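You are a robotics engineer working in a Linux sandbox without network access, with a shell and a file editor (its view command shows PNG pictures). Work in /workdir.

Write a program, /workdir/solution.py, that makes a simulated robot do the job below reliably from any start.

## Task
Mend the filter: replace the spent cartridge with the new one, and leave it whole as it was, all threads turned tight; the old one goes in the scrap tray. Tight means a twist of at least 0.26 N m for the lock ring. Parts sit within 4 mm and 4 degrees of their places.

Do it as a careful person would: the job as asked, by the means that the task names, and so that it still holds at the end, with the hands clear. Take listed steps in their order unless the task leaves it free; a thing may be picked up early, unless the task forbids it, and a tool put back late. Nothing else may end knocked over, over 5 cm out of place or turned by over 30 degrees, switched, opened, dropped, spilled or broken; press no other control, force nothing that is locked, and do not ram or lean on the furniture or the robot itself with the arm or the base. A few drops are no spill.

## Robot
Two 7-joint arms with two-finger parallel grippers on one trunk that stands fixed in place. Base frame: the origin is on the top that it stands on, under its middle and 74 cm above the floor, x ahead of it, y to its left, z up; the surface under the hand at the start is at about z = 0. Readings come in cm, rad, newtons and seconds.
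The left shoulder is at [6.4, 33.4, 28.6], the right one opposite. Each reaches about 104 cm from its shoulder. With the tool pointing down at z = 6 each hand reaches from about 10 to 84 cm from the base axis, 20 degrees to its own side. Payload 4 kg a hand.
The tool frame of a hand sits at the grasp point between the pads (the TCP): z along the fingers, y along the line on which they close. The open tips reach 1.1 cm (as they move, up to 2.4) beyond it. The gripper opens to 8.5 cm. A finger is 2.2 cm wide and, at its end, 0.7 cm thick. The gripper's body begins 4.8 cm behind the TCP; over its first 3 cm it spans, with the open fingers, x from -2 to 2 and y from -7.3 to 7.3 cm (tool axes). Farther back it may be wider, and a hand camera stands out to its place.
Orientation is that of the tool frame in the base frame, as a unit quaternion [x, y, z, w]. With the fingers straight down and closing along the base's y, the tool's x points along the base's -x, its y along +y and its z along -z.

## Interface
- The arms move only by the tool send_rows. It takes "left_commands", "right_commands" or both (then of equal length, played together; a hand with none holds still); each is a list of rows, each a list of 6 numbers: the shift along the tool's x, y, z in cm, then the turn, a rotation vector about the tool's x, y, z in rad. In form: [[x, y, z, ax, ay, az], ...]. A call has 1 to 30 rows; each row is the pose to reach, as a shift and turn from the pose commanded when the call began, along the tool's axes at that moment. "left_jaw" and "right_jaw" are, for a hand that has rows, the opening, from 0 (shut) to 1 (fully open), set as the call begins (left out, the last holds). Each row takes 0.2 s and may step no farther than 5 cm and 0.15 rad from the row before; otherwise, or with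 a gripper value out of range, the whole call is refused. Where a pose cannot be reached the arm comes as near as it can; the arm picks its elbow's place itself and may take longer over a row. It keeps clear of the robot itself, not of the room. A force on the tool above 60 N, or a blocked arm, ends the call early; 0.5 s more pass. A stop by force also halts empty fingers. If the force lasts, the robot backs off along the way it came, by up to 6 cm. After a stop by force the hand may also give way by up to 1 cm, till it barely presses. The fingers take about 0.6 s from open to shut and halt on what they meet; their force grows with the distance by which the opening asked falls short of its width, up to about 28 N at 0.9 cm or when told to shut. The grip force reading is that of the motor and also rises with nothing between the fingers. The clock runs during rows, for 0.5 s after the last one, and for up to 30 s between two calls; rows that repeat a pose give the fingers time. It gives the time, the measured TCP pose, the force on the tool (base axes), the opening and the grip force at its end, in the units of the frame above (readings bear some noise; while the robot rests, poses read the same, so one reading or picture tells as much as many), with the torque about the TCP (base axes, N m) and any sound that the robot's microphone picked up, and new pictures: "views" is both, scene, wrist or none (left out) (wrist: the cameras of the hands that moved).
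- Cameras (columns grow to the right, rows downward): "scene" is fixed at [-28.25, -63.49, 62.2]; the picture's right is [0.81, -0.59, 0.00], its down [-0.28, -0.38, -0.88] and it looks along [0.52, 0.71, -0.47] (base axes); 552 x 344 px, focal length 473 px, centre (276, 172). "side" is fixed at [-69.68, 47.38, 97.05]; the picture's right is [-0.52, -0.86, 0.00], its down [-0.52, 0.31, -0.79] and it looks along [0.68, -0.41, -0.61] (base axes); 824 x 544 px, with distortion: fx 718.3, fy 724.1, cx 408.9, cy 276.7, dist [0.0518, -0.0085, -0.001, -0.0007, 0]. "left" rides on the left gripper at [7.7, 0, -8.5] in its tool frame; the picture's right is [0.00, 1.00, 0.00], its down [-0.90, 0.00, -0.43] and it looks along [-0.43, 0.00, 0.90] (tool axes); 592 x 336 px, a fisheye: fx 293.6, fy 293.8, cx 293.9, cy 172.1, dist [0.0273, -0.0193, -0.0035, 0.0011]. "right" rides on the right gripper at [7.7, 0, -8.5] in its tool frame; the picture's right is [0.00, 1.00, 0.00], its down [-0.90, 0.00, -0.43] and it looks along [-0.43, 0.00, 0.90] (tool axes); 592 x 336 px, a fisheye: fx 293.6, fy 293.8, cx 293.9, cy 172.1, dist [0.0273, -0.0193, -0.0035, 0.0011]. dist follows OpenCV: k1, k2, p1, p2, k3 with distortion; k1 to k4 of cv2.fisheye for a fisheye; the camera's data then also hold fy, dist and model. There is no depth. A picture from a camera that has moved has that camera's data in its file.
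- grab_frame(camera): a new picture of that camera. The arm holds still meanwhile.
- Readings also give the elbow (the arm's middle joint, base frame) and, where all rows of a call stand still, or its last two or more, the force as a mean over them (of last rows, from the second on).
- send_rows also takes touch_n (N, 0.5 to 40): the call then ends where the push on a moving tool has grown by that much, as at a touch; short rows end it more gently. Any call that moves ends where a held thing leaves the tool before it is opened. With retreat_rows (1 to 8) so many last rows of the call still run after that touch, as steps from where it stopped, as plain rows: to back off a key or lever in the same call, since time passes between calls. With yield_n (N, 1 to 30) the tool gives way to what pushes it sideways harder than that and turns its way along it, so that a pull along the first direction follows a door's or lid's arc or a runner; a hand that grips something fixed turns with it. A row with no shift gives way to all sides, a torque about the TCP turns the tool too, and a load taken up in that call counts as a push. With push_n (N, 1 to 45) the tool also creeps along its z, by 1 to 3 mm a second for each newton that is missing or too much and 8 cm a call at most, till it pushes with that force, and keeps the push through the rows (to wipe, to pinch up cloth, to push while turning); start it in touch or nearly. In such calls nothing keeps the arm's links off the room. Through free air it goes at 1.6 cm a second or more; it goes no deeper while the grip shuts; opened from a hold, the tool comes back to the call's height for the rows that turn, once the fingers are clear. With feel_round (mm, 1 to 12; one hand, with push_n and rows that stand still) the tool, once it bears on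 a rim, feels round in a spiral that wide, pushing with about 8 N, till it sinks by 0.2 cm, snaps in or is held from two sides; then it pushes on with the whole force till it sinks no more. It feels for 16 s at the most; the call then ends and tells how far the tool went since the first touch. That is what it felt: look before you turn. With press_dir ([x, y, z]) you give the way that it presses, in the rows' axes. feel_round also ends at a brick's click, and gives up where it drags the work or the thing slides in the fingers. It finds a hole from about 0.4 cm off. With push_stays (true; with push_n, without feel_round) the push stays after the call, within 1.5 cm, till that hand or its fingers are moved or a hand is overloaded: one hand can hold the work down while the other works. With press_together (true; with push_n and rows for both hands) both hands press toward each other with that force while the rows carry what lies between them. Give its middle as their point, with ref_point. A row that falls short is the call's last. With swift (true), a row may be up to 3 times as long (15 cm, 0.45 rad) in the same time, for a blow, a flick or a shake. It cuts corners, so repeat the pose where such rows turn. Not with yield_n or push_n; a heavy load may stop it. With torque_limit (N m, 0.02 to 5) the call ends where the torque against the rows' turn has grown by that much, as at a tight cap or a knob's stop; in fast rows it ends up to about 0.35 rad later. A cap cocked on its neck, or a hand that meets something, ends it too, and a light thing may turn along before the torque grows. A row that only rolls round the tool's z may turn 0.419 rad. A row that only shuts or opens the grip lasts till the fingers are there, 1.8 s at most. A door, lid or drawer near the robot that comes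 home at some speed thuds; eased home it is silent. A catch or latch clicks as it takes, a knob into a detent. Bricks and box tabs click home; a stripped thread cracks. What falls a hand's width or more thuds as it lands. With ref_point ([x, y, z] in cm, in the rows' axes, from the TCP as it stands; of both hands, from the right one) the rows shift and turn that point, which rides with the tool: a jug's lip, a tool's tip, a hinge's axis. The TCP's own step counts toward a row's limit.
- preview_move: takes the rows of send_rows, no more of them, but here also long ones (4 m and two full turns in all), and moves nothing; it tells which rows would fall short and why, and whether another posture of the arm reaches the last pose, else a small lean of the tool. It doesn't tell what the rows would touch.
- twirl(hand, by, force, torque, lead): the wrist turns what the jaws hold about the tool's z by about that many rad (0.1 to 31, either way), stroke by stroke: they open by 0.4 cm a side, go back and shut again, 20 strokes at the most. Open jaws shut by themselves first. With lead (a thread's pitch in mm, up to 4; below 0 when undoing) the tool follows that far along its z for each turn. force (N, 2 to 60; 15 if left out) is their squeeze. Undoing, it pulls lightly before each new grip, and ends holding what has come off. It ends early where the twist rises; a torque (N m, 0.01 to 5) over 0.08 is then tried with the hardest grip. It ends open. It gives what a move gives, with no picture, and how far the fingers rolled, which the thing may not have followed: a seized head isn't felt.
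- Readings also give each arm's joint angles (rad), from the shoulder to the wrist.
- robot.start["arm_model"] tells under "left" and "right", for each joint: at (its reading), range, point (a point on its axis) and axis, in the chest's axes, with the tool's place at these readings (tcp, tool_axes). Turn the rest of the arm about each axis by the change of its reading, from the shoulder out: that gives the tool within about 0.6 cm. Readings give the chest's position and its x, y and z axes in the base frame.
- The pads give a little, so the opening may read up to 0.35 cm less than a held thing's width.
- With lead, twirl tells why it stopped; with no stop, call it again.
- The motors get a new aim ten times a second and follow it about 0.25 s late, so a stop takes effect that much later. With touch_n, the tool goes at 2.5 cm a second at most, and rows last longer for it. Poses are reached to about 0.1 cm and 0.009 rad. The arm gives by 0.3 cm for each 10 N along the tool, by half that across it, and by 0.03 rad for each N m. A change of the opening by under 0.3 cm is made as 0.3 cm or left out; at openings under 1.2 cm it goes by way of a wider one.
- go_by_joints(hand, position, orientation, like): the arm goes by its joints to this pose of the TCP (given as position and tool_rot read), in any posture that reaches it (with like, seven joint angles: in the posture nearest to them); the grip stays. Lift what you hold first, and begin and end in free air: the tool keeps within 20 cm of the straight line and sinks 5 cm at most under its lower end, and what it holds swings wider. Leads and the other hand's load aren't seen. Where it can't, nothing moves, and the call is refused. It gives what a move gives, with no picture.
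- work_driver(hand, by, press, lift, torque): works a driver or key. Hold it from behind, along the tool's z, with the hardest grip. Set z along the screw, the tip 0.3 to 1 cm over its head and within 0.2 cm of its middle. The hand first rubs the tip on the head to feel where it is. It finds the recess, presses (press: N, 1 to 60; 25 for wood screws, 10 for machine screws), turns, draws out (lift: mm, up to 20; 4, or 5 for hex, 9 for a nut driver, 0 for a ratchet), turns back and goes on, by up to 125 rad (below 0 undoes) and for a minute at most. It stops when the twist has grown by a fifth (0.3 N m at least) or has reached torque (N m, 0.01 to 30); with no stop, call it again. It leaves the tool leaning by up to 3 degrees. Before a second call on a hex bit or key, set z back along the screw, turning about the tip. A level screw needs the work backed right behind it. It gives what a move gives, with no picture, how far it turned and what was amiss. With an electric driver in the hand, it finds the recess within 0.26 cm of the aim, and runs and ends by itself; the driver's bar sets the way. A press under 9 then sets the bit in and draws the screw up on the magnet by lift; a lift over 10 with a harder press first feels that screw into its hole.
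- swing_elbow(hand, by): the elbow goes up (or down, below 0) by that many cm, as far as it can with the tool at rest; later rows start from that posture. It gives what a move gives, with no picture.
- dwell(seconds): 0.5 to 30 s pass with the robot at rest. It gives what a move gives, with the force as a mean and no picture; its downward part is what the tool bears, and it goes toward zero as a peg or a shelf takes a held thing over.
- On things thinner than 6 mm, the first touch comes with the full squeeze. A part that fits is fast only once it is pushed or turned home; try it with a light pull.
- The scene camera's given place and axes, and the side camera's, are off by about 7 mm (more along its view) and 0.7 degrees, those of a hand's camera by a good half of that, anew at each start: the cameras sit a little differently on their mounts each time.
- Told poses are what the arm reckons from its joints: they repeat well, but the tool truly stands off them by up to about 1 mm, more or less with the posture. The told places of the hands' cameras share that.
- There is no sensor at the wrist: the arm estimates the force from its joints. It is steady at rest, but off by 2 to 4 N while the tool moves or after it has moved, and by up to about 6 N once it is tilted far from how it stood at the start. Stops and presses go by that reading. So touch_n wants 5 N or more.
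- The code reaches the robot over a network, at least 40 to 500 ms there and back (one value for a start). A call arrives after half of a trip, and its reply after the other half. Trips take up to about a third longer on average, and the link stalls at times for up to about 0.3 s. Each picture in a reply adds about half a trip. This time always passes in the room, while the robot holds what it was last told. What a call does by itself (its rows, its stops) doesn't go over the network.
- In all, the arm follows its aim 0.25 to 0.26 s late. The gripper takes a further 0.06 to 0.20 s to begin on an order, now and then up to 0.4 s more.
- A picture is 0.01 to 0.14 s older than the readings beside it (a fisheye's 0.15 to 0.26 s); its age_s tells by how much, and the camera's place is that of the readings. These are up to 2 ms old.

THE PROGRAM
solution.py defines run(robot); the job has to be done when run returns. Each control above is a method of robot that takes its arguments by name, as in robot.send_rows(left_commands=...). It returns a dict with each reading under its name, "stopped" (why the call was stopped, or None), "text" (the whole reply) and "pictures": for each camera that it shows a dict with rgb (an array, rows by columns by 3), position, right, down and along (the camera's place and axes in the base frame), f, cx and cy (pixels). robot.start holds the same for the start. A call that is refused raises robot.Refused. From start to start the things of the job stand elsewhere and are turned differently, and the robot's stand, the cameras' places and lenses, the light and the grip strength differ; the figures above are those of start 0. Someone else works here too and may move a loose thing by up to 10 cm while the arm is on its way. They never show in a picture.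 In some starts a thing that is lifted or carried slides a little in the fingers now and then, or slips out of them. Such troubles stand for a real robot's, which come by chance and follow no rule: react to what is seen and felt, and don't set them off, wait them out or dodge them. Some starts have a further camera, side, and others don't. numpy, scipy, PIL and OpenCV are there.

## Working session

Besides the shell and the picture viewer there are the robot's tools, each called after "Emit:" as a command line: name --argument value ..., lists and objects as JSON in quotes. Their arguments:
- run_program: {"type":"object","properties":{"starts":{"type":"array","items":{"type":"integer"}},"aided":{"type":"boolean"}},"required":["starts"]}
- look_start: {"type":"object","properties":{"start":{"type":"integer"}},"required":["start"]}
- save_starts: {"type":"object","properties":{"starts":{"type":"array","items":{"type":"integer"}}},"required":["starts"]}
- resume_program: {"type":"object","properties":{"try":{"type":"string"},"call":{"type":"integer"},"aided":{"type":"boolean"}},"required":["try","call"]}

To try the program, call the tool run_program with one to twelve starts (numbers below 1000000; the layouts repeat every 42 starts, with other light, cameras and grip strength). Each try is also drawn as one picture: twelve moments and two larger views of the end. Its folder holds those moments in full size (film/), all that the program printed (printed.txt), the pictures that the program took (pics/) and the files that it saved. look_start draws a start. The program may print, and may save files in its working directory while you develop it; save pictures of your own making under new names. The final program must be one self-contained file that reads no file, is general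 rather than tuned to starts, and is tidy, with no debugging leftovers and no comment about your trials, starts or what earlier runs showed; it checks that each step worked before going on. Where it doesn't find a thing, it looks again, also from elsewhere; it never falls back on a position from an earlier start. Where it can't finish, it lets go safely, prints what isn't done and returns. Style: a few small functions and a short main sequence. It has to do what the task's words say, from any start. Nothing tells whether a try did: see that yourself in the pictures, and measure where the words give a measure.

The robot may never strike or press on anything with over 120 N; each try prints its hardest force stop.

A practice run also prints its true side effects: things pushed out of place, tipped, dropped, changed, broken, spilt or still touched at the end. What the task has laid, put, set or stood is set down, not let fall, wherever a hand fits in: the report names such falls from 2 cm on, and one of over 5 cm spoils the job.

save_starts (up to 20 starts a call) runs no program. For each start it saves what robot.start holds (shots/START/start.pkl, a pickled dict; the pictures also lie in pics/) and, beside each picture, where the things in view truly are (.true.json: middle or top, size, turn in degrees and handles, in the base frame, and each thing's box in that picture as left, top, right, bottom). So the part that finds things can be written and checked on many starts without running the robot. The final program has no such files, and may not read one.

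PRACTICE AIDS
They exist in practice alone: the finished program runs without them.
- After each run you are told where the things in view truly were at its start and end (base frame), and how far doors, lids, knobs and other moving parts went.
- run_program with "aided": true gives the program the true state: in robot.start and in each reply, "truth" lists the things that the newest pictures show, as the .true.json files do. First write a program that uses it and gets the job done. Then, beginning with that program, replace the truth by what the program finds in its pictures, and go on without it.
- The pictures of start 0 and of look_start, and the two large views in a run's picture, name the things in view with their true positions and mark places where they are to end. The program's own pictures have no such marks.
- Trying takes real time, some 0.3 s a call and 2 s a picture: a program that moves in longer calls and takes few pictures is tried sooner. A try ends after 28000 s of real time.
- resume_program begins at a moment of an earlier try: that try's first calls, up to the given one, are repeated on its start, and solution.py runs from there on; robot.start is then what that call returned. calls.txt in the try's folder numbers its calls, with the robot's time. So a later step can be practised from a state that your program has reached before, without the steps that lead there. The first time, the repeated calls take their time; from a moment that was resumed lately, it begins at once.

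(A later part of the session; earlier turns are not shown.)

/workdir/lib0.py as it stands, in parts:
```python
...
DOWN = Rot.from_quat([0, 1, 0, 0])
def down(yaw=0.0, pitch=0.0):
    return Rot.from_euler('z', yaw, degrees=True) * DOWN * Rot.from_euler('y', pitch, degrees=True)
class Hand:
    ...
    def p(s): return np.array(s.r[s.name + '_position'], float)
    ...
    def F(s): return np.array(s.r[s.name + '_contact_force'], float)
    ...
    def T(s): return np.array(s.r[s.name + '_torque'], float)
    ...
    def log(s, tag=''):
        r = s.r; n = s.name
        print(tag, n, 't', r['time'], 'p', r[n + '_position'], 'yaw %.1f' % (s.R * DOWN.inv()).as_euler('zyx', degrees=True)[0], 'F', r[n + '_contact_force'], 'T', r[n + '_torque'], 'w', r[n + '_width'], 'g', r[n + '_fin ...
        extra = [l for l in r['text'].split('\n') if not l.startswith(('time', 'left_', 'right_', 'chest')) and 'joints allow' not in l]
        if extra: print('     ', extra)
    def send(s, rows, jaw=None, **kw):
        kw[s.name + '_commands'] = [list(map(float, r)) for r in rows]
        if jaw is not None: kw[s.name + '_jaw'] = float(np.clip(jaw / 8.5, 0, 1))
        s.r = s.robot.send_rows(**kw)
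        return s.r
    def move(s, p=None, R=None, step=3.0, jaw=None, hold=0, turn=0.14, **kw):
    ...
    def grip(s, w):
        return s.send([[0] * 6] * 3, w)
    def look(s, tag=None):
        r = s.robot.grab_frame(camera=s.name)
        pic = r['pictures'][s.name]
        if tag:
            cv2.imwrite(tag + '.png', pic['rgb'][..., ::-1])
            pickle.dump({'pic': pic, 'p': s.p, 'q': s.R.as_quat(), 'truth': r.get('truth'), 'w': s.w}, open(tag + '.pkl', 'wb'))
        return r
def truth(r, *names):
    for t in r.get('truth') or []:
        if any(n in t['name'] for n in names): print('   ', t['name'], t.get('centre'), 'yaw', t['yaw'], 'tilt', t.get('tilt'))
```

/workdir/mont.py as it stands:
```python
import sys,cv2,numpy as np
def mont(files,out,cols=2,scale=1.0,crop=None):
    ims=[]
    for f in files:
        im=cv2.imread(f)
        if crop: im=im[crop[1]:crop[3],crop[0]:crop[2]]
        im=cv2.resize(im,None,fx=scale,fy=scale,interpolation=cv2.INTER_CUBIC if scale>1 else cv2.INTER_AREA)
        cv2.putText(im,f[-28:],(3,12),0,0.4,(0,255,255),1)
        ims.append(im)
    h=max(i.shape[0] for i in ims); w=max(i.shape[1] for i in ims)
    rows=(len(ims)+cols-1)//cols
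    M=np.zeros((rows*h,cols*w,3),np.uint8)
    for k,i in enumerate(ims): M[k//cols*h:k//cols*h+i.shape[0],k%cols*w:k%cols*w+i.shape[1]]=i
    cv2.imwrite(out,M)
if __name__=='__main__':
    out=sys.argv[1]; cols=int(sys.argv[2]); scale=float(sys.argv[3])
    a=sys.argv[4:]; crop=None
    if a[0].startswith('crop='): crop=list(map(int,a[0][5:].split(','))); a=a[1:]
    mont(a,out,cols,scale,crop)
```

Emit:
resume_program --try "007_start2" --call 41 --aided true

```text
start 2: the program ran to its end; ended at 220 s after 41 calls; force stops 0; side effects: none; picture: runs/008_start2/film.png
truly, at the start (base frame, cm): new cartridge middle [18.5, -11.5, 4.3], turned -39.0 degrees; grit sieve middle [21.5, 3.0, 16.6], turned -90.0 degrees; filter lid middle [21.5, 3.0, 18.9], turned -90.0 degrees; scrap top [21.5, 19.5, 0.4], turned -90.0 degrees; leaflet middle [44.3, 1.8, 13.3], turned -81.0 degrees; water filter middle [20.0, 3.0, 8.6], turned -90.0 degrees; strainer basket middle [30.0, 44.5, 3.7], turned -90.0 degrees; leaflet middle [52.8, 57.0, 13.3], turned -90.0 degrees; pusher middle [33.0, 56.0, 4.5], turned -90.0 degrees
truly, at the end (base frame, cm): new cartridge middle [18.5, -11.5, 4.3], turned -39.0 degrees; grit sieve middle [33.0, 32.1, 1.0], turned -90.0 degrees; filter lid middle [24.0, -24.9, 2.0], turned -90.0 degrees; lock ring middle [8.0, 17.1, 0.9], turned 90.0 degrees; spent cartridge middle [21.4, 19.6, 4.7], turned -180.0 degrees; scrap top [21.5, 19.5, 0.4], turned -90.0 degrees; water filter middle [20.0, 3.0, 8.6], turned -90.0 degrees; leaflet middle [44.3, 1.8, 13.3], turned -81.0 degrees; scrap tray middle [21.5, 19.5, 1.3], turned -90.0 degrees; leaflet middle [52.8, 57.0, 13.3], turned -90.0 degrees
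 right t 157.5 p [21.48, 3.1, 27.04] yaw 0.3 F [1.1, 0.1, 1.2] T [-0.22, 0.09, -0.09] w 6.0 g 41.7 q7 1.473 
 right t 159.6 p [8.05, 17.01, 26.92] yaw -0.2 F [1.4, -0.4, 1.8] T [0.17, 0.15, -0.09] w 6.0 g 41.4 q7 1.15 
 right t 162.2 p [8.0, 16.99, 4.08] yaw -0.1 F [1.3, -1.6, 3.3] T [0.12, 0.21, -0.23] w 6.0 g 41.9 q7 0.937 
 right t 164.6 p [8.03, 17.04, 2.48] yaw 0.0 F [1.1, -1.3, 2.5] T [0.09, 0.23, -0.22] w 6.0 g 41.4 q7 0.93 stop
      ["stopped in row 8 (right hand): the force on the tool changed by as much as was asked; the commanded pose now lies on the row's line, as far along as the tool got"]
    lock ring [8.0, 17.1, 0.9] yaw 90.0 tilt 0
 right t 176.3 p [21.51, 3.02, 19.97] yaw 90.1 F [0.7, 0.7, 2.5] T [-0.37, 0.22, -0.09] w 3.0 g 0.1 q7 2.662 
 right t 179.7 p [21.44, 3.03, 16.08] yaw 90.0 F [0.6, -3.5, 5.9] T [0.13, 0.12, -0.09] w 3.0 g 0.3 q7 2.613 stop
      ["stopped in row 8 (right hand): the force on the tool changed by as much as was asked; the commanded pose now lies on the row's line, as far along as the tool got"]
 right t 182.3 p [21.49, 3.0, 16.36] yaw 89.8 F [-0.5, -0.3, 1.7] T [-0.25, -0.08, -0.16] w 1.0 g 42.2 q7 2.615 
 right t 184.5 p [21.5, 2.97, 16.58] yaw 89.8 F [1.3, 0.1, 1.8] T [-0.32, 0.18, -0.24] w 1.0 g 41.3 q7 2.618 
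 right t 186.4 p [21.49, 2.94, 16.94] yaw 89.8 F [-0.7, -0.9, 1.1] T [-0.12, -0.17, -0.17] w 1.0 g 41.7 q7 2.623 
 right t 188.3 p [21.51, 2.95, 17.24] yaw 89.8 F [0.6, -2.6, -0.9] T [0.08, -0.02, -0.11] w 1.0 g 41.9 q7 2.627 
 right t 190.2 p [21.5, 2.97, 17.56] yaw 89.8 F [1.3, 0.0, -0.4] T [-0.21, 0.19, -0.18] w 1.0 g 41.9 q7 2.632 
 right t 192.2 p [21.5, 3.0, 17.88] yaw 89.8 F [1.4, -1.4, 0.6] T [0.04, 0.16, -0.14] w 1.0 g 41.5 q7 2.635 
 right t 195.2 p [21.58, 2.98, 29.02] yaw 89.8 F [1.3, -1.6, 0.8] T [0.05, 0.04, -0.18] w 1.0 g 41.5 q7 2.772 
    spent cartridge [21.5, 3.0, 23.7] yaw -90.0 tilt 0
    water filter [20.0, 3.0, 8.6] yaw -90.0 tilt 0
 right t 200.7 p [21.47, 19.5, 11.95] yaw 0.1 F [0.5, -1.0, 1.1] T [0.09, 0.2, -0.25] w 1.0 g 42.0 q7 1.323 
 right t 203.1 p [21.47, 19.51, 10.07] yaw 0.1 F [0.3, -0.9, 2.8] T [0.24, -0.09, -0.31] w 1.0 g 41.4 q7 1.307 stop
      ["stopped in row 9 (right hand): the force on the tool changed by as much as was asked; the commanded pose now lies on the row's line, as far along as the tool got"]
    spent cartridge [21.4, 19.6, 4.7] yaw -180.0 tilt 0
```

```bash
cd /workdir/runs/008_start2; python3 ../../mont.py ../../v/a.png 3 1 a?.png; python3 ../../mont.py ../../v/b.png 3 3 crop=200,60,400,260 a1.png a6.png a8.png
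```

```text
(no output)
```

View /workdir/v/a.png

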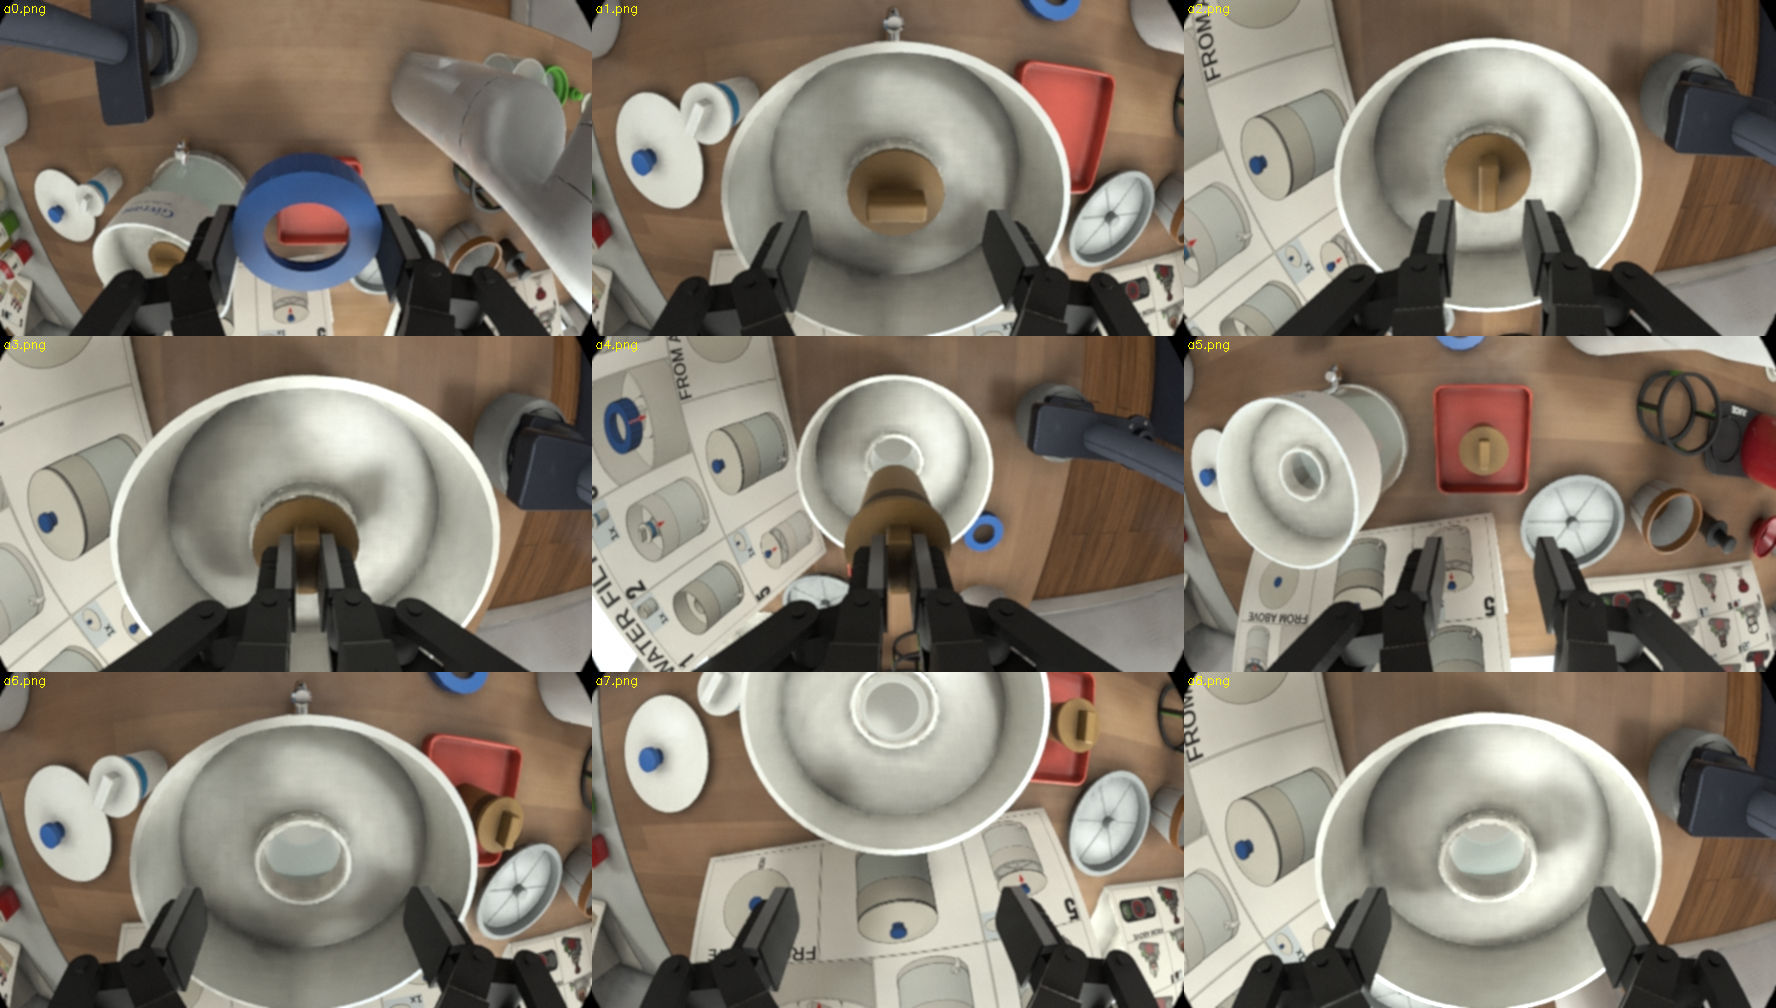

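View /workdir/v/b.png

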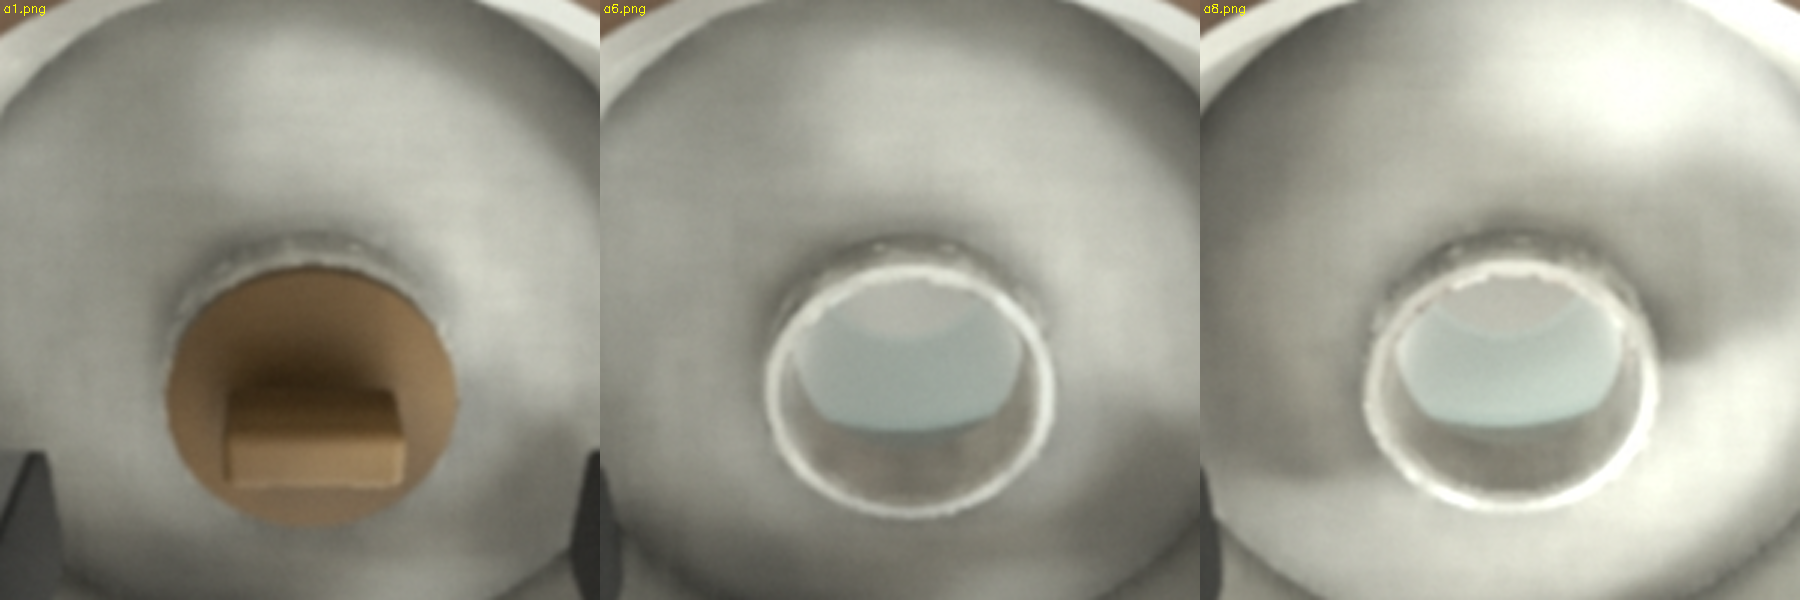

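```bash
cd /workdir; tail -1 runs/008_start2/calls.txt; cat > e1.py <<'E'
def run(robot):
    R = Hand(robot, 'right'); L = Hand(robot, 'left')
    c = np.array([21.5, 3.0, 0])
    n = np.array([18.5, -11.5, 0])
    R.move(n + [0, 0, 27], down(-39), jaw=3); R.move(n + [0, 0, 14]); R.look('a0')
    R.move(n + [0, 0, 9.7]); R.log(); R.grip(0); R.log(); R.look('a1')
    R.move(n + [0, 0, 29]); R.move(c + [0, 0, 29], down(-90)); R.log()
    R.move(c + [0, 0, 24]); R.log(); R.look('a2')
    R.move(c + [0, 0, 15.5], step=0.4, touch_n=7); R.log()
    R.grip(3); R.move(c + [0, 0, 27]); truth(R.look('a3'), 'cartr', 'water')
    R.move([8, 17, 27], down(0), jaw=7.5); R.move([8, 17, 8]); R.look('a4'); R.move([8.0, 17.1, 2.5]); R.log()
    R.grip(0); R.log(); R.move([8, 17, 27]); R.move(c + [0, 0, 27], down(0)); R.move(c + [0, 0, 18.5]); R.log(); R.look('a5')
    R.move(c + [0, 0, 14], step=0.2, touch_n=6); R.log(); truth(R.look('a6'), 'ring')
    for k in range(8):
        R.r = robot.twirl(hand='right', by=3.14, force=30, lead=3, torque=0.4); R.log()
        truth(R.look(), 'ring', 'water', 'new')
        if R.r['stopped']: break
    R.look('a7')
E
cat lib0.py e1.py > solution.py
```

```text
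82 219.6 s send_rows
```

Emit:
resume_program --try "008_start2" --call 82 --aided true

```text
start 2: the program ran to its end; ended at 350 s after 34 calls; force stops 0; side effects: none; picture: runs/009_start2/film.png
truly, at the start (base frame, cm): new cartridge middle [18.5, -11.5, 4.3], turned -39.0 degrees; grit sieve middle [21.5, 3.0, 16.6], turned -90.0 degrees; filter lid middle [21.5, 3.0, 18.9], turned -90.0 degrees; scrap top [21.5, 19.5, 0.4], turned -90.0 degrees; leaflet middle [44.3, 1.8, 13.3], turned -81.0 degrees; water filter middle [20.0, 3.0, 8.6], turned -90.0 degrees; strainer basket middle [30.0, 44.5, 3.7], turned -90.0 degrees; leaflet middle [52.8, 57.0, 13.3], turned -90.0 degrees; pusher middle [33.0, 56.0, 4.5], turned -90.0 degrees
truly, at the end (base frame, cm): new cartridge middle [21.5, 3.0, 11.0], turned -94.0 degrees; grit sieve middle [33.0, 32.1, 1.0], turned -90.0 degrees; filter lid middle [24.0, -24.9, 2.0], turned -90.0 degrees; lock ring middle [21.5, 2.9, 13.3], turned -104.0 degrees; spent cartridge middle [21.4, 19.6, 4.7], turned -180.0 degrees; scrap top [21.5, 19.5, 0.4], turned -90.0 degrees; water filter middle [20.0, 3.0, 8.6], turned -94.0 degrees; scrap tray middle [21.5, 19.5, 1.3], turned -90.0 degrees; leaflet middle [44.3, 1.8, 13.3], turned -81.0 degrees; leaflet middle [52.8, 57.0, 13.3], turned -90.0 degrees; wiper frame middle [16.0, 44.5, 3.0], turned -90.0 degrees; strainer basket middle [30.0, 44.5, 3.7], turned -90.0 degrees
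1] yaw -89.8 F [1.7, -0.3, 1.2] T [-0.13, 0.19, -0.13] w 1.0 g 42.0 q7 1.105 
 right t 237.7 p [21.51, 3.01, 16.37] yaw -89.8 F [-0.5, -1.7, 1.5] T [0.15, -0.23, -0.02] w 1.0 g 41.7 q7 1.208 stop
      ["stopped in row 22 (right hand): the force on the tool changed by as much as was asked; the commanded pose now lies on the row's line, as far along as the tool got"]
    new cartridge [21.5, 3.1, 11.0] yaw -90.0 tilt 0
    spent cartridge [21.4, 19.6, 4.7] yaw -180.0 tilt 0
    water filter [20.0, 3.0, 8.6] yaw -90.0 tilt 0
 right t 247.6 p [7.97, 17.11, 2.58] yaw -0.2 F [1.6, -0.1, 1.0] T [-0.06, 0.27, -0.15] w 7.56 g 0.0 q7 2.079 
 right t 249.6 p [7.97, 17.1, 2.61] yaw -0.2 F [1.3, -0.4, 0.6] T [0.0, 0.21, -0.16] w 6.0 g 41.5 q7 2.08 
 right t 255.6 p [21.51, 2.94, 18.52] yaw -0.2 F [-0.2, 1.5, 4.5] T [-0.27, 0.12, -0.1] w 6.0 g 41.4 q7 2.34 
 right t 260.0 p [21.45, 2.98, 15.43] yaw -0.2 F [0.0, 1.2, 2.1] T [-0.2, -0.03, -0.12] w 6.0 g 41.6 q7 2.388 stop
      ["stopped in row 17 (right hand): the force on the tool changed by as much as was asked; the commanded pose now lies on the row's line, as far along as the tool got"]
    lock ring [21.5, 3.0, 13.7] yaw 90.0 tilt 0
 right t 281.5 p [21.48, 3.01, 15.29] yaw -59.5 F [1.9, -0.2, 1.3] T [-0.05, 0.16, -0.09] w 7.44 g 0.0 q7 1.494 
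      ['fingers rolled: 3.142', 'strokes: 3']
    new cartridge [21.5, 3.1, 11.0] yaw -90.0 tilt 0
    lock ring [21.5, 3.0, 13.6] yaw -90.0 tilt 0
    water filter [20.0, 3.0, 8.6] yaw -90.0 tilt 0
 right t 299.4 p [21.5, 2.98, 15.16] yaw -119.9 F [1.2, -0.2, 0.1] T [-0.1, 0.13, -0.19] w 7.44 g 0.2 q7 0.733 
      ['fingers rolled: 3.142', 'strokes: 2']
    new cartridge [21.5, 3.1, 11.0] yaw -90.0 tilt 0
    lock ring [21.5, 3.0, 13.4] yaw 90.0 tilt 0
    water filter [20.0, 3.0, 8.6] yaw -90.0 tilt 0
 right t 336.7 p [21.5, 3.0, 15.05] yaw -0.0 F [3.1, -0.7, 2.0] T [-0.07, 0.45, 0.01] w 7.4 g 0.0 q7 2.44 
      ['fingers rolled: 3.142', 'strokes: 4']
    new cartridge [21.5, 3.1, 11.0] yaw -90.0 tilt 0
    lock ring [21.5, 3.0, 13.3] yaw -91.0 tilt 0
    water filter [20.0, 3.0, 8.6] yaw -90.0 tilt 0
 right t 349.2 p [21.49, 2.94, 15.02] yaw -11.7 F [1.9, -1.1, 2.4] T [-0.1, 0.26, -0.03] w 7.4 g 0.0 q7 2.279 stop
      ['fingers rolled: 0.035', 'strokes: 2', 'stopped: the twist at the wrist rose to the torque asked for']
    new cartridge [21.5, 3.0, 11.0] yaw -94.0 tilt 0
    lock ring [21.5, 2.9, 13.3] yaw -104.0 tilt 0
    water filter [20.0, 3.0, 8.6] yaw -94.0 tilt 0
```

```bash
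cd /workdir; cat > e1.py <<'E'
def yaws(r):
    return {t['name'][:5]: t['yaw'] for t in r['truth'] if t['name'] in ('lock ring', 'water filter')}
def run(robot):
    R = Hand(robot, 'right')
    def step(a, n, **kw):
        for k in range(n):
            R.send([[0, 0, 0, 0, 0, a]] + [[0, 0, 0, 0, 0, a]] * 3, **kw)
            print('a %.3f yaw %.2f Tz %.2f F %s z %.2f' % (a, (R.R * DOWN.inv()).as_euler('zyx', degrees=True)[0], R.T[2], R.F, R.p[2]), yaws(R.look()), R.r['stopped'] or '')
    step(0.02, 22)
    step(-0.02, 22)
E
cat lib0.py e1.py > solution.py
```

```text
(no output)
```

Emit:
resume_program --try "006_start2" --call 30 --aided true

```text
start 2: the program ran to its end; ended at 148 s after 88 calls; force stops 0; side effects: wf ring is still touched; picture: runs/010_start2/film.png
truly, at the start (base frame, cm): new cartridge middle [18.5, -11.5, 4.3], turned -39.0 degrees; grit sieve middle [21.5, 3.0, 16.6], turned -90.0 degrees; filter lid middle [21.5, 3.0, 18.9], turned -90.0 degrees; scrap top [21.5, 19.5, 0.4], turned -90.0 degrees; leaflet middle [44.3, 1.8, 13.3], turned -81.0 degrees; water filter middle [20.0, 3.0, 8.6], turned -90.0 degrees; strainer basket middle [30.0, 44.5, 3.7], turned -90.0 degrees; leaflet middle [52.8, 57.0, 13.3], turned -90.0 degrees; pusher middle [33.0, 56.0, 4.5], turned -90.0 degrees
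truly, at the end (base frame, cm): new cartridge middle [18.5, -11.5, 4.3], turned -39.0 degrees; grit sieve middle [33.0, 32.1, 1.0], turned -90.0 degrees; filter lid middle [24.0, -24.9, 2.0], turned -90.0 degrees; lock ring middle [21.5, 3.0, 13.3], turned -90.0 degrees; spent cartridge middle [21.5, 3.0, 11.0], turned -95.0 degrees; scrap top [21.5, 19.5, 0.4], turned -90.0 degrees; water filter middle [20.0, 3.1, 8.6], turned -95.0 degrees; scrap tray middle [21.5, 19.5, 1.3], turned -90.0 degrees; leaflet middle [44.3, 1.8, 13.3], turned -81.0 degrees; leaflet middle [52.8, 57.0, 13.3], turned -90.0 degrees; wiper frame middle [16.0, 44.5, 3.0], turned -90.0 degrees; strainer basket middle [30.0, 44.5, 3.7], turned -90.0 degrees
0.020 yaw -19.11 Tz 0.04 F [-0.1  2.6  2.4] z 14.59 {'lock ': -109.0, 'water': -97.0} 
a 0.020 yaw -20.39 Tz -0.05 F [-4.1 -0.4  1.3] z 14.59 {'lock ': -110.0, 'water': -98.0} 
a 0.020 yaw -21.32 Tz 0.22 F [0.2 3.3 2.4] z 14.59 {'lock ': -110.0, 'water': -99.0} 
a 0.020 yaw -22.37 Tz 0.06 F [2.4 2.3 2. ] z 14.59 {'lock ': -112.0, 'water': -100.0} 
a 0.020 yaw -23.77 Tz -0.03 F [5.3 2.2 1. ] z 14.59 {'lock ': -113.0, 'water': -101.0} 
a 0.020 yaw -25.07 Tz 0.11 F [4.  0.2 2.6] z 14.59 {'lock ': -114.0, 'water': -102.0} 
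a -0.020 yaw -24.37 Tz -0.22 F [ 4.  -4.3  4.9] z 14.59 {'lock ': -113.0, 'water': -101.0} 
a -0.020 yaw -23.18 Tz -0.17 F [ 1.2 -2.6  6.2] z 14.58 {'lock ': -112.0, 'water': -100.0} 
a -0.020 yaw -22.37 Tz -0.13 F [ 1.5 -2.8  4.8] z 14.57 {'lock ': -112.0, 'water': -100.0} 
a -0.020 yaw -21.20 Tz -0.28 F [-1.1  0.   0.6] z 14.56 {'lock ': -110.0, 'water': -99.0} 
a -0.020 yaw -19.81 Tz -0.46 F [-0.1 -1.6  1.3] z 14.56 {'lock ': -109.0, 'water': -98.0} 
a -0.020 yaw -18.76 Tz -0.08 F [ 0.4 -0.3  1.7] z 14.56 {'lock ': -108.0, 'water': -97.0} 
a -0.020 yaw -17.36 Tz -0.27 F [ 0.  -3.5  1.6] z 14.56 {'lock ': -107.0, 'water': -97.0} 
a -0.020 yaw -16.44 Tz -0.46 F [-0.8 -4.   3.6] z 14.56 {'lock ': -106.0, 'water': -96.0} 
a -0.020 yaw -15.06 Tz -0.47 F [ 2.1 -0.9  2.6] z 14.56 {'lock ': -105.0, 'water': -96.0} 
a -0.020 yaw -14.25 Tz -0.36 F [-0.4 -2.6  2. ] z 14.56 {'lock ': -104.0, 'water': -95.0} 
a -0.020 yaw -12.97 Tz -0.34 F [-1.9 -2.6  0.8] z 14.56 {'lock ': -102.0, 'water': -95.0} 
a -0.020 yaw -11.59 Tz -0.33 F [0.  0.4 1.3] z 14.56 {'lock ': -101.0, 'water': -95.0} 
a -0.020 yaw -10.91 Tz -0.35 F [ 0.2 -0.6 -0.9] z 14.56 {'lock ': -100.0, 'water': -95.0} 
a -0.020 yaw -9.29 Tz -0.35 F [-0.8 -0.6  1.3] z 14.56 {'lock ': -99.0, 'water': -95.0} 
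a -0.020 yaw -8.26 Tz -0.38 F [-1.  -0.1  2. ] z 14.56 {'lock ': -98.0, 'water': -95.0} 
a -0.020 yaw -6.88 Tz -0.31 F [-0.4 -0.5  0.1] z 14.56 {'lock ': -96.0, 'water': -95.0} 
a -0.020 yaw -5.84 Tz -0.26 F [0.1 0.6 1.5] z 14.56 {'lock ': -95.0, 'water': -95.0} 
a -0.020 yaw -4.59 Tz -0.21 F [1.8 1.9 1.6] z 14.56 {'lock ': -94.0, 'water': -95.0} 
a -0.020 yaw -3.67 Tz -0.14 F [-1.1  0.8  2.6] z 14.57 {'lock ': -93.0, 'water': -95.0} 
a -0.020 yaw -2.41 Tz -0.18 F [ 0.4 -0.7  1.2] z 14.57 {'lock ': -92.0, 'water': -95.0} 
a -0.020 yaw -1.38 Tz -0.20 F [ 0.9 -0.2  2.8] z 14.57 {'lock ': -91.0, 'water': -95.0} 
a -0.020 yaw -0.23 Tz -0.25 F [0.2 1.4 2.5] z 14.57 {'lock ': -90.0, 'water': -95.0}
```

```bash
cd /workdir; cat runs/010_start2/printed.txt | sed "s/'//g"
```

```text
a 0.020 yaw -0.92 Tz -0.01 F [ 0.9 -0.1  1. ] z 14.62 {lock : -91.0, water: -90.0} 
a 0.020 yaw -2.06 Tz 0.00 F [ 3.1 -1.6  3.5] z 14.62 {lock : -92.0, water: -90.0} 
a 0.020 yaw -3.32 Tz 0.19 F [ 1.5 -0.3  2.9] z 14.62 {lock : -93.0, water: -90.0} 
a 0.020 yaw -4.13 Tz 0.16 F [ 1.9 -1.9  1.7] z 14.61 {lock : -94.0, water: -90.0} 
a 0.020 yaw -5.39 Tz 0.27 F [ 0.5 -1.   3.5] z 14.61 {lock : -95.0, water: -90.0} 
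a 0.020 yaw -6.65 Tz 0.27 F [ 0.3 -0.4  1.7] z 14.61 {lock : -97.0, water: -90.0} 
a 0.020 yaw -7.57 Tz 0.17 F [-0.4 -2.7  2.9] z 14.61 {lock : -98.0, water: -90.0} 
a 0.020 yaw -8.83 Tz -0.01 F [ 0.6 -3.4  5.2] z 14.61 {lock : -99.0, water: -90.0} 
a 0.020 yaw -9.98 Tz 0.05 F [ 2.9 -4.   5.2] z 14.61 {lock : -100.0, water: -91.0} 
a 0.020 yaw -11.14 Tz -0.23 F [ 2.5 -4.4  6.2] z 14.60 {lock : -101.0, water: -91.0} 
a 0.020 yaw -12.05 Tz -0.02 F [ 3.2 -2.2  3.6] z 14.60 {lock : -102.0, water: -92.0} 
a 0.020 yaw -13.33 Tz 0.09 F [ 1.7 -5.2  6.7] z 14.60 {lock : -103.0, water: -93.0} 
a 0.020 yaw -14.48 Tz 0.08 F [ 3.6 -6.7  2.6] z 14.60 {lock : -104.0, water: -94.0} 
a 0.020 yaw -15.40 Tz 0.18 F [ 1.6 -5.7  3.7] z 14.60 {lock : -105.0, water: -94.0} 
a 0.020 yaw -16.55 Tz 0.10 F [-0.2 -3.3  3.3] z 14.57 {lock : -106.0, water: -95.0} 
a 0.020 yaw -17.83 Tz 0.20 F [-1.8  1.4 -0.1] z 14.57 {lock : -107.0, water: -96.0} 
a 0.020 yaw -19.11 Tz 0.04 F [-0.1  2.6  2.4] z 14.59 {lock : -109.0, water: -97.0} 
a 0.020 yaw -20.39 Tz -0.05 F [-4.1 -0.4  1.3] z 14.59 {lock : -110.0, water: -98.0} 
a 0.020 yaw -21.32 Tz 0.22 F [0.2 3.3 2.4] z 14.59 {lock : -110.0, water: -99.0} 
a 0.020 yaw -22.37 Tz 0.06 F [2.4 2.3 2. ] z 14.59 {lock : -112.0, water: -100.0} 
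a 0.020 yaw -23.77 Tz -0.03 F [5.3 2.2 1. ] z 14.59 {lock : -113.0, water: -101.0} 
a 0.020 yaw -25.07 Tz 0.11 F [4.  0.2 2.6] z 14.59 {lock : -114.0, water: -102.0} 
a -0.020 yaw -24.37 Tz -0.22 F [ 4.  -4.3  4.9] z 14.59 {lock : -113.0, water: -101.0} 
a -0.020 yaw -23.18 Tz -0.17 F [ 1.2 -2.6  6.2] z 14.58 {lock : -112.0, water: -100.0} 
a -0.020 yaw -22.37 Tz -0.13 F [ 1.5 -2.8  4.8] z 14.57 {lock : -112.0, water: -100.0} 
a -0.020 yaw -21.20 Tz -0.28 F [-1.1  0.   0.6] z 14.56 {lock : -110.0, water: -99.0} 
a -0.020 yaw -19.81 Tz -0.46 F [-0.1 -1.6  1.3] z 14.56 {lock : -109.0, water: -98.0} 
a -0.020 yaw -18.76 Tz -0.08 F [ 0.4 -0.3  1.7] z 14.56 {lock : -108.0, water: -97.0} 
a -0.020 yaw -17.36 Tz -0.27 F [ 0.  -3.5  1.6] z 14.56 {lock : -107.0, water: -97.0} 
a -0.020 yaw -16.44 Tz -0.46 F [-0.8 -4.   3.6] z 14.56 {lock : -106.0, water: -96.0} 
a -0.020 yaw -15.06 Tz -0.47 F [ 2.1 -0.9  2.6] z 14.56 {lock : -105.0, water: -96.0} 
a -0.020 yaw -14.25 Tz -0.36 F [-0.4 -2.6  2. ] z 14.56 {lock : -104.0, water: -95.0} 
a -0.020 yaw -12.97 Tz -0.34 F [-1.9 -2.6  0.8] z 14.56 {lock : -102.0, water: -95.0} 
a -0.020 yaw -11.59 Tz -0.33 F [0.  0.4 1.3] z 14.56 {lock : -101.0, water: -95.0} 
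a -0.020 yaw -10.91 Tz -0.35 F [ 0.2 -0.6 -0.9] z 14.56 {lock : -100.0, water: -95.0} 
a -0.020 yaw -9.29 Tz -0.35 F [-0.8 -0.6  1.3] z 14.56 {lock : -99.0, water: -95.0} 
a -0.020 yaw -8.26 Tz -0.38 F [-1.  -0.1  2. ] z 14.56 {lock : -98.0, water: -95.0} 
a -0.020 yaw -6.88 Tz -0.31 F [-0.4 -0.5  0.1] z 14.56 {lock : -96.0, water: -95.0} 
a -0.020 yaw -5.84 Tz -0.26 F [0.1 0.6 1.5] z 14.56 {lock : -95.0, water: -95.0} 
a -0.020 yaw -4.59 Tz -0.21 F [1.8 1.9 1.6] z 14.56 {lock : -94.0, water: -95.0} 
a -0.020 yaw -3.67 Tz -0.14 F [-1.1  0.8  2.6] z 14.57 {lock : -93.0, water: -95.0} 
a -0.020 yaw -2.41 Tz -0.18 F [ 0.4 -0.7  1.2] z 14.57 {lock : -92.0, water: -95.0} 
a -0.020 yaw -1.38 Tz -0.20 F [ 0.9 -0.2  2.8] z 14.57 {lock : -91.0, water: -95.0} 
a -0.020 yaw -0.23 Tz -0.25 F [0.2 1.4 2.5] z 14.57 {lock : -90.0, water: -95.0} 
```

```bash
cd /workdir; cat > e1.py <<'E'
def yaws(r):
    return [t['yaw'] for t in r['truth'] if t['name'] in ('lock ring', 'water filter')]
def run(robot):
    R = Hand(robot, 'right')
    def step(a, n, **kw):
        for k in range(n):
            R.send([[0, 0, 0, 0, 0, a]] + [[0, 0, 0, 0, 0, a]] * 2, **kw)
            extra = [l for l in R.r['text'].split('\n') if not l.startswith(('time', 'left_', 'right_', 'chest')) and 'joints allow' not in l]
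            print('%.2f Tz %.2f Fz %s z %.2f' % ((R.R * DOWN.inv()).as_euler('zyx', degrees=True)[0], R.T[2], R.F[2], R.p[2]), yaws(R.look()) if k % 3 == 2 else '', extra or '')
    step(0.0, 1, push_n=20)
    step(0.025, 60, push_n=20)
E
cat lib0.py e1.py > solution.py
```

```text
(no output)
```

Emit:
resume_program --try "006_start2" --call 30 --aided true

```text
start 2: the program ran to its end; ended at 152 s after 81 calls; force stops 0; side effects: wf body is still touched; wf ring is still touched; picture: runs/011_start2/film.png
truly, at the start (base frame, cm): new cartridge middle [18.5, -11.5, 4.3], turned -39.0 degrees; grit sieve middle [21.5, 3.0, 16.6], turned -90.0 degrees; filter lid middle [21.5, 3.0, 18.9], turned -90.0 degrees; scrap top [21.5, 19.5, 0.4], turned -90.0 degrees; leaflet middle [44.3, 1.8, 13.3], turned -81.0 degrees; water filter middle [20.0, 3.0, 8.6], turned -90.0 degrees; strainer basket middle [30.0, 44.5, 3.7], turned -90.0 degrees; leaflet middle [52.8, 57.0, 13.3], turned -90.0 degrees; pusher middle [33.0, 56.0, 4.5], turned -90.0 degrees
truly, at the end (base frame, cm): new cartridge middle [18.5, -11.5, 4.3], turned -39.0 degrees; grit sieve middle [33.0, 32.1, 1.0], turned -90.0 degrees; filter lid middle [24.0, -24.9, 2.0], turned -90.0 degrees; lock ring middle [21.8, 3.4, 13.3], turned -160.0 degrees; spent cartridge middle [21.8, 3.4, 11.0], turned -144.0 degrees; scrap top [21.5, 19.5, 0.4], turned -90.0 degrees; water filter middle [20.9, 4.5, 8.6], turned -142.0 degrees; scrap tray middle [21.5, 19.5, 1.3], turned -90.0 degrees; leaflet middle [44.3, 1.8, 13.3], turned -81.0 degrees; leaflet middle [52.8, 57.0, 13.3], turned -90.0 degrees; wiper frame middle [16.0, 44.5, 3.0], turned -90.0 degrees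; strainer basket middle [30.0, 44.5, 3.7], turned -90.0 degrees
0.00 Tz -0.03 Fz 21.7 z 14.62  
-1.15 Tz 0.00 Fz 19.3 z 14.62  
-2.41 Tz -0.08 Fz 21.5 z 14.62  
-3.78 Tz 0.13 Fz 21.5 z 14.62 [-94.0, -90.0] 
-5.16 Tz 0.07 Fz 21.1 z 14.62  
-6.65 Tz 0.01 Fz 20.2 z 14.61  
-7.91 Tz 0.30 Fz 20.3 z 14.61 [-98.0, -90.0] 
-9.29 Tz 0.34 Fz 17.5 z 14.60  
-10.44 Tz 0.23 Fz 21.3 z 14.58  
-11.36 Tz 0.39 Fz 20.6 z 14.57 [-101.0, -90.0] 
-12.97 Tz 0.45 Fz 18.7 z 14.51  
-14.59 Tz 0.26 Fz 20.0 z 14.47  
-16.33 Tz 0.33 Fz 22.2 z 14.43 [-102.0, -90.0] 
-17.38 Tz 0.36 Fz 17.9 z 14.40  
-19.23 Tz 0.14 Fz 19.9 z 14.32  
-20.73 Tz 0.24 Fz 19.1 z 14.29 [-102.0, -90.0] 
-21.79 Tz 0.24 Fz 20.5 z 14.27  
-23.32 Tz 0.43 Fz 20.8 z 14.25  
-24.82 Tz 0.55 Fz 12.9 z 14.23 [-103.0, -91.0] 
-26.24 Tz 0.57 Fz 20.5 z 14.21  
-27.66 Tz 0.07 Fz 15.3 z 14.21  
-28.96 Tz 0.15 Fz 27.0 z 14.21 [-107.0, -93.0] 
-30.60 Tz 0.36 Fz 23.6 z 14.21  
-32.16 Tz 0.30 Fz 21.8 z 14.18  
-33.46 Tz 0.22 Fz 19.3 z 14.14 [-110.0, -96.0] 
-33.83 Tz 0.68 Fz 20.8 z 14.12  
-35.38 Tz 0.59 Fz 19.4 z 14.06  
-36.83 Tz 0.39 Fz 19.1 z 14.03 [-112.0, -97.0] 
-39.88 Tz -0.34 Fz 11.8 z 14.04  
-40.71 Tz 0.62 Fz 25.4 z 14.03  
-42.31 Tz 0.57 Fz 26.7 z 14.03 [-118.0, -102.0] 
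-42.82 Tz 0.43 Fz 19.1 z 14.06  
-44.77 Tz -0.05 Fz 14.4 z 14.05  
-46.41 Tz -0.25 Fz 12.4 z 14.05 [-122.0, -106.0] 
-47.80 Tz 0.24 Fz 22.4 z 14.07  
-49.18 Tz 0.64 Fz 25.7 z 14.07  
-50.46 Tz 0.09 Fz 19.0 z 14.06 [-126.0, -110.0] 
-51.95 Tz -0.07 Fz 22.6 z 14.06  
-53.39 Tz 0.74 Fz 22.1 z 14.03  
-55.03 Tz 0.20 Fz 15.5 z 14.03 [-130.0, -114.0] 
-56.46 Tz -0.07 Fz 14.2 z 14.03  
-57.90 Tz -0.23 Fz 15.0 z 14.03  
-59.33 Tz 0.87 Fz 21.1 z 14.02 [-134.0, -118.0] 
-60.93 Tz -0.01 Fz 19.2 z 14.02  
-62.10 Tz -0.12 Fz 21.7 z 14.02  
-63.34 Tz 0.06 Fz 18.6 z 14.05 [-138.0, -122.0] 
-65.09 Tz 0.40 Fz 22.0 z 14.04  
-66.33 Tz 0.26 Fz 18.0 z 14.04  
-68.24 Tz -0.15 Fz 19.7 z 14.05 [-143.0, -126.0] 
-69.38 Tz -0.08 Fz 20.2 z 14.05  
-70.88 Tz 0.02 Fz 23.6 z 14.04  
-72.02 Tz 0.22 Fz 18.7 z 14.04 [-147.0, -129.0] 
-73.74 Tz 0.07 Fz 17.6 z 14.04  
-74.73 Tz 0.56 Fz 22.2 z 14.04  
-76.76 Tz 0.36 Fz 19.8 z 14.04 [-151.0, -134.0] 
-78.07 Tz 0.35 Fz 20.8 z 14.07  
-79.61 Tz 0.25 Fz 17.7 z 14.06  
-80.76 Tz -0.56 Fz 18.9 z 14.06 [-155.0, -138.0] 
-82.62 Tz 0.42 Fz 24.7 z 14.06  
-84.00 Tz 0.27 Fz 18.2 z 14.07  
-84.89 Tz 0.72 Fz 18.6 z 14.06 [-159.0, -141.0]
```

```bash
cd /workdir; head -32 runs/011_start2/printed.txt | cut -c1-200
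```

```text
0.00 Tz -0.03 Fz 21.7 z 14.62  
-1.15 Tz 0.00 Fz 19.3 z 14.62  
-2.41 Tz -0.08 Fz 21.5 z 14.62  
-3.78 Tz 0.13 Fz 21.5 z 14.62 [-94.0, -90.0] 
-5.16 Tz 0.07 Fz 21.1 z 14.62  
-6.65 Tz 0.01 Fz 20.2 z 14.61  
-7.91 Tz 0.30 Fz 20.3 z 14.61 [-98.0, -90.0] 
-9.29 Tz 0.34 Fz 17.5 z 14.60  
-10.44 Tz 0.23 Fz 21.3 z 14.58  
-11.36 Tz 0.39 Fz 20.6 z 14.57 [-101.0, -90.0] 
-12.97 Tz 0.45 Fz 18.7 z 14.51  
-14.59 Tz 0.26 Fz 20.0 z 14.47  
-16.33 Tz 0.33 Fz 22.2 z 14.43 [-102.0, -90.0] 
-17.38 Tz 0.36 Fz 17.9 z 14.40  
-19.23 Tz 0.14 Fz 19.9 z 14.32  
-20.73 Tz 0.24 Fz 19.1 z 14.29 [-102.0, -90.0] 
-21.79 Tz 0.24 Fz 20.5 z 14.27  
-23.32 Tz 0.43 Fz 20.8 z 14.25  
-24.82 Tz 0.55 Fz 12.9 z 14.23 [-103.0, -91.0] 
-26.24 Tz 0.57 Fz 20.5 z 14.21  
-27.66 Tz 0.07 Fz 15.3 z 14.21  
-28.96 Tz 0.15 Fz 27.0 z 14.21 [-107.0, -93.0] 
-30.60 Tz 0.36 Fz 23.6 z 14.21  
-32.16 Tz 0.30 Fz 21.8 z 14.18  
-33.46 Tz 0.22 Fz 19.3 z 14.14 [-110.0, -96.0] 
-33.83 Tz 0.68 Fz 20.8 z 14.12  
-35.38 Tz 0.59 Fz 19.4 z 14.06  
-36.83 Tz 0.39 Fz 19.1 z 14.03 [-112.0, -97.0] 
-39.88 Tz -0.34 Fz 11.8 z 14.04  
-40.71 Tz 0.62 Fz 25.4 z 14.03  
-42.31 Tz 0.57 Fz 26.7 z 14.03 [-118.0, -102.0] 
-42.82 Tz 0.43 Fz 19.1 z 14.06  
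```

```bash
cd /workdir; cat > e1.py <<'E'
def yaws(r):
    return [t['yaw'] for t in r['truth'] if t['name'] in ('lock ring', 'water filter')]
def run(robot):
    R = Hand(robot, 'right'); L = Hand(robot, 'left')
    c = np.array([21.5, 3.0, 0])
    R.grip(7.5); R.move(c + [0, 0, 14.6], down(65)); R.log(); L.r = R.r
    az = np.radians(50); u = np.array([np.cos(az), np.sin(az), 0]); t = np.radians(25)
    O = Rot.from_rotvec(np.cross([0, 0, 1], u) * t) * down(-40)
    tip = c + 7.2 * u + [0, 0, 17.2]
    tcp = tip - O.apply([0, 0, 2.4])
    L.move([40, 30, 42], down(0), jaw=0); L.log()
    L.move(tcp + 6 * u + [0, 0, 12], O); L.log()
    L.move(tcp + [0, 0, 1.5], O); L.log()
    L.move(tcp + [0, 0, -1], O, step=0.3, touch_n=6); L.log(); L.look('a0')
    L.send([[0] * 6] * 4, push_n=20, push_stays=True, press_dir=list(O.inv().apply([0, 0, -1]))); L.log()
    R.r = L.r; R.grip(0); R.log(); print(yaws(R.look('a1')))
    def step(a, n, **kw):
        for k in range(n):
            R.send([[0, 0, 0, 0, 0, a]] + [[0, 0, 0, 0, 0, a]] * 2, **kw)
            extra = [l for l in R.r['text'].split('\n') if not l.startswith(('time', 'left_', 'right_', 'chest')) and 'joints allow' not in l]
            print('%.2f Tz %.2f Fz %s z %.2f' % ((R.R * DOWN.inv()).as_euler('zyx', degrees=True)[0], R.T[2], R.F[2], R.p[2]), R.r['left_contact_force'], yaws(R.look()) if k % 3 == 2 else '', extra or '')
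    step(0.02, 42)
    robot.grab_frame(camera='side'); robot.grab_frame(camera='scene')
E
cat lib0.py e1.py > solution.py
```

```text
(no output)
```

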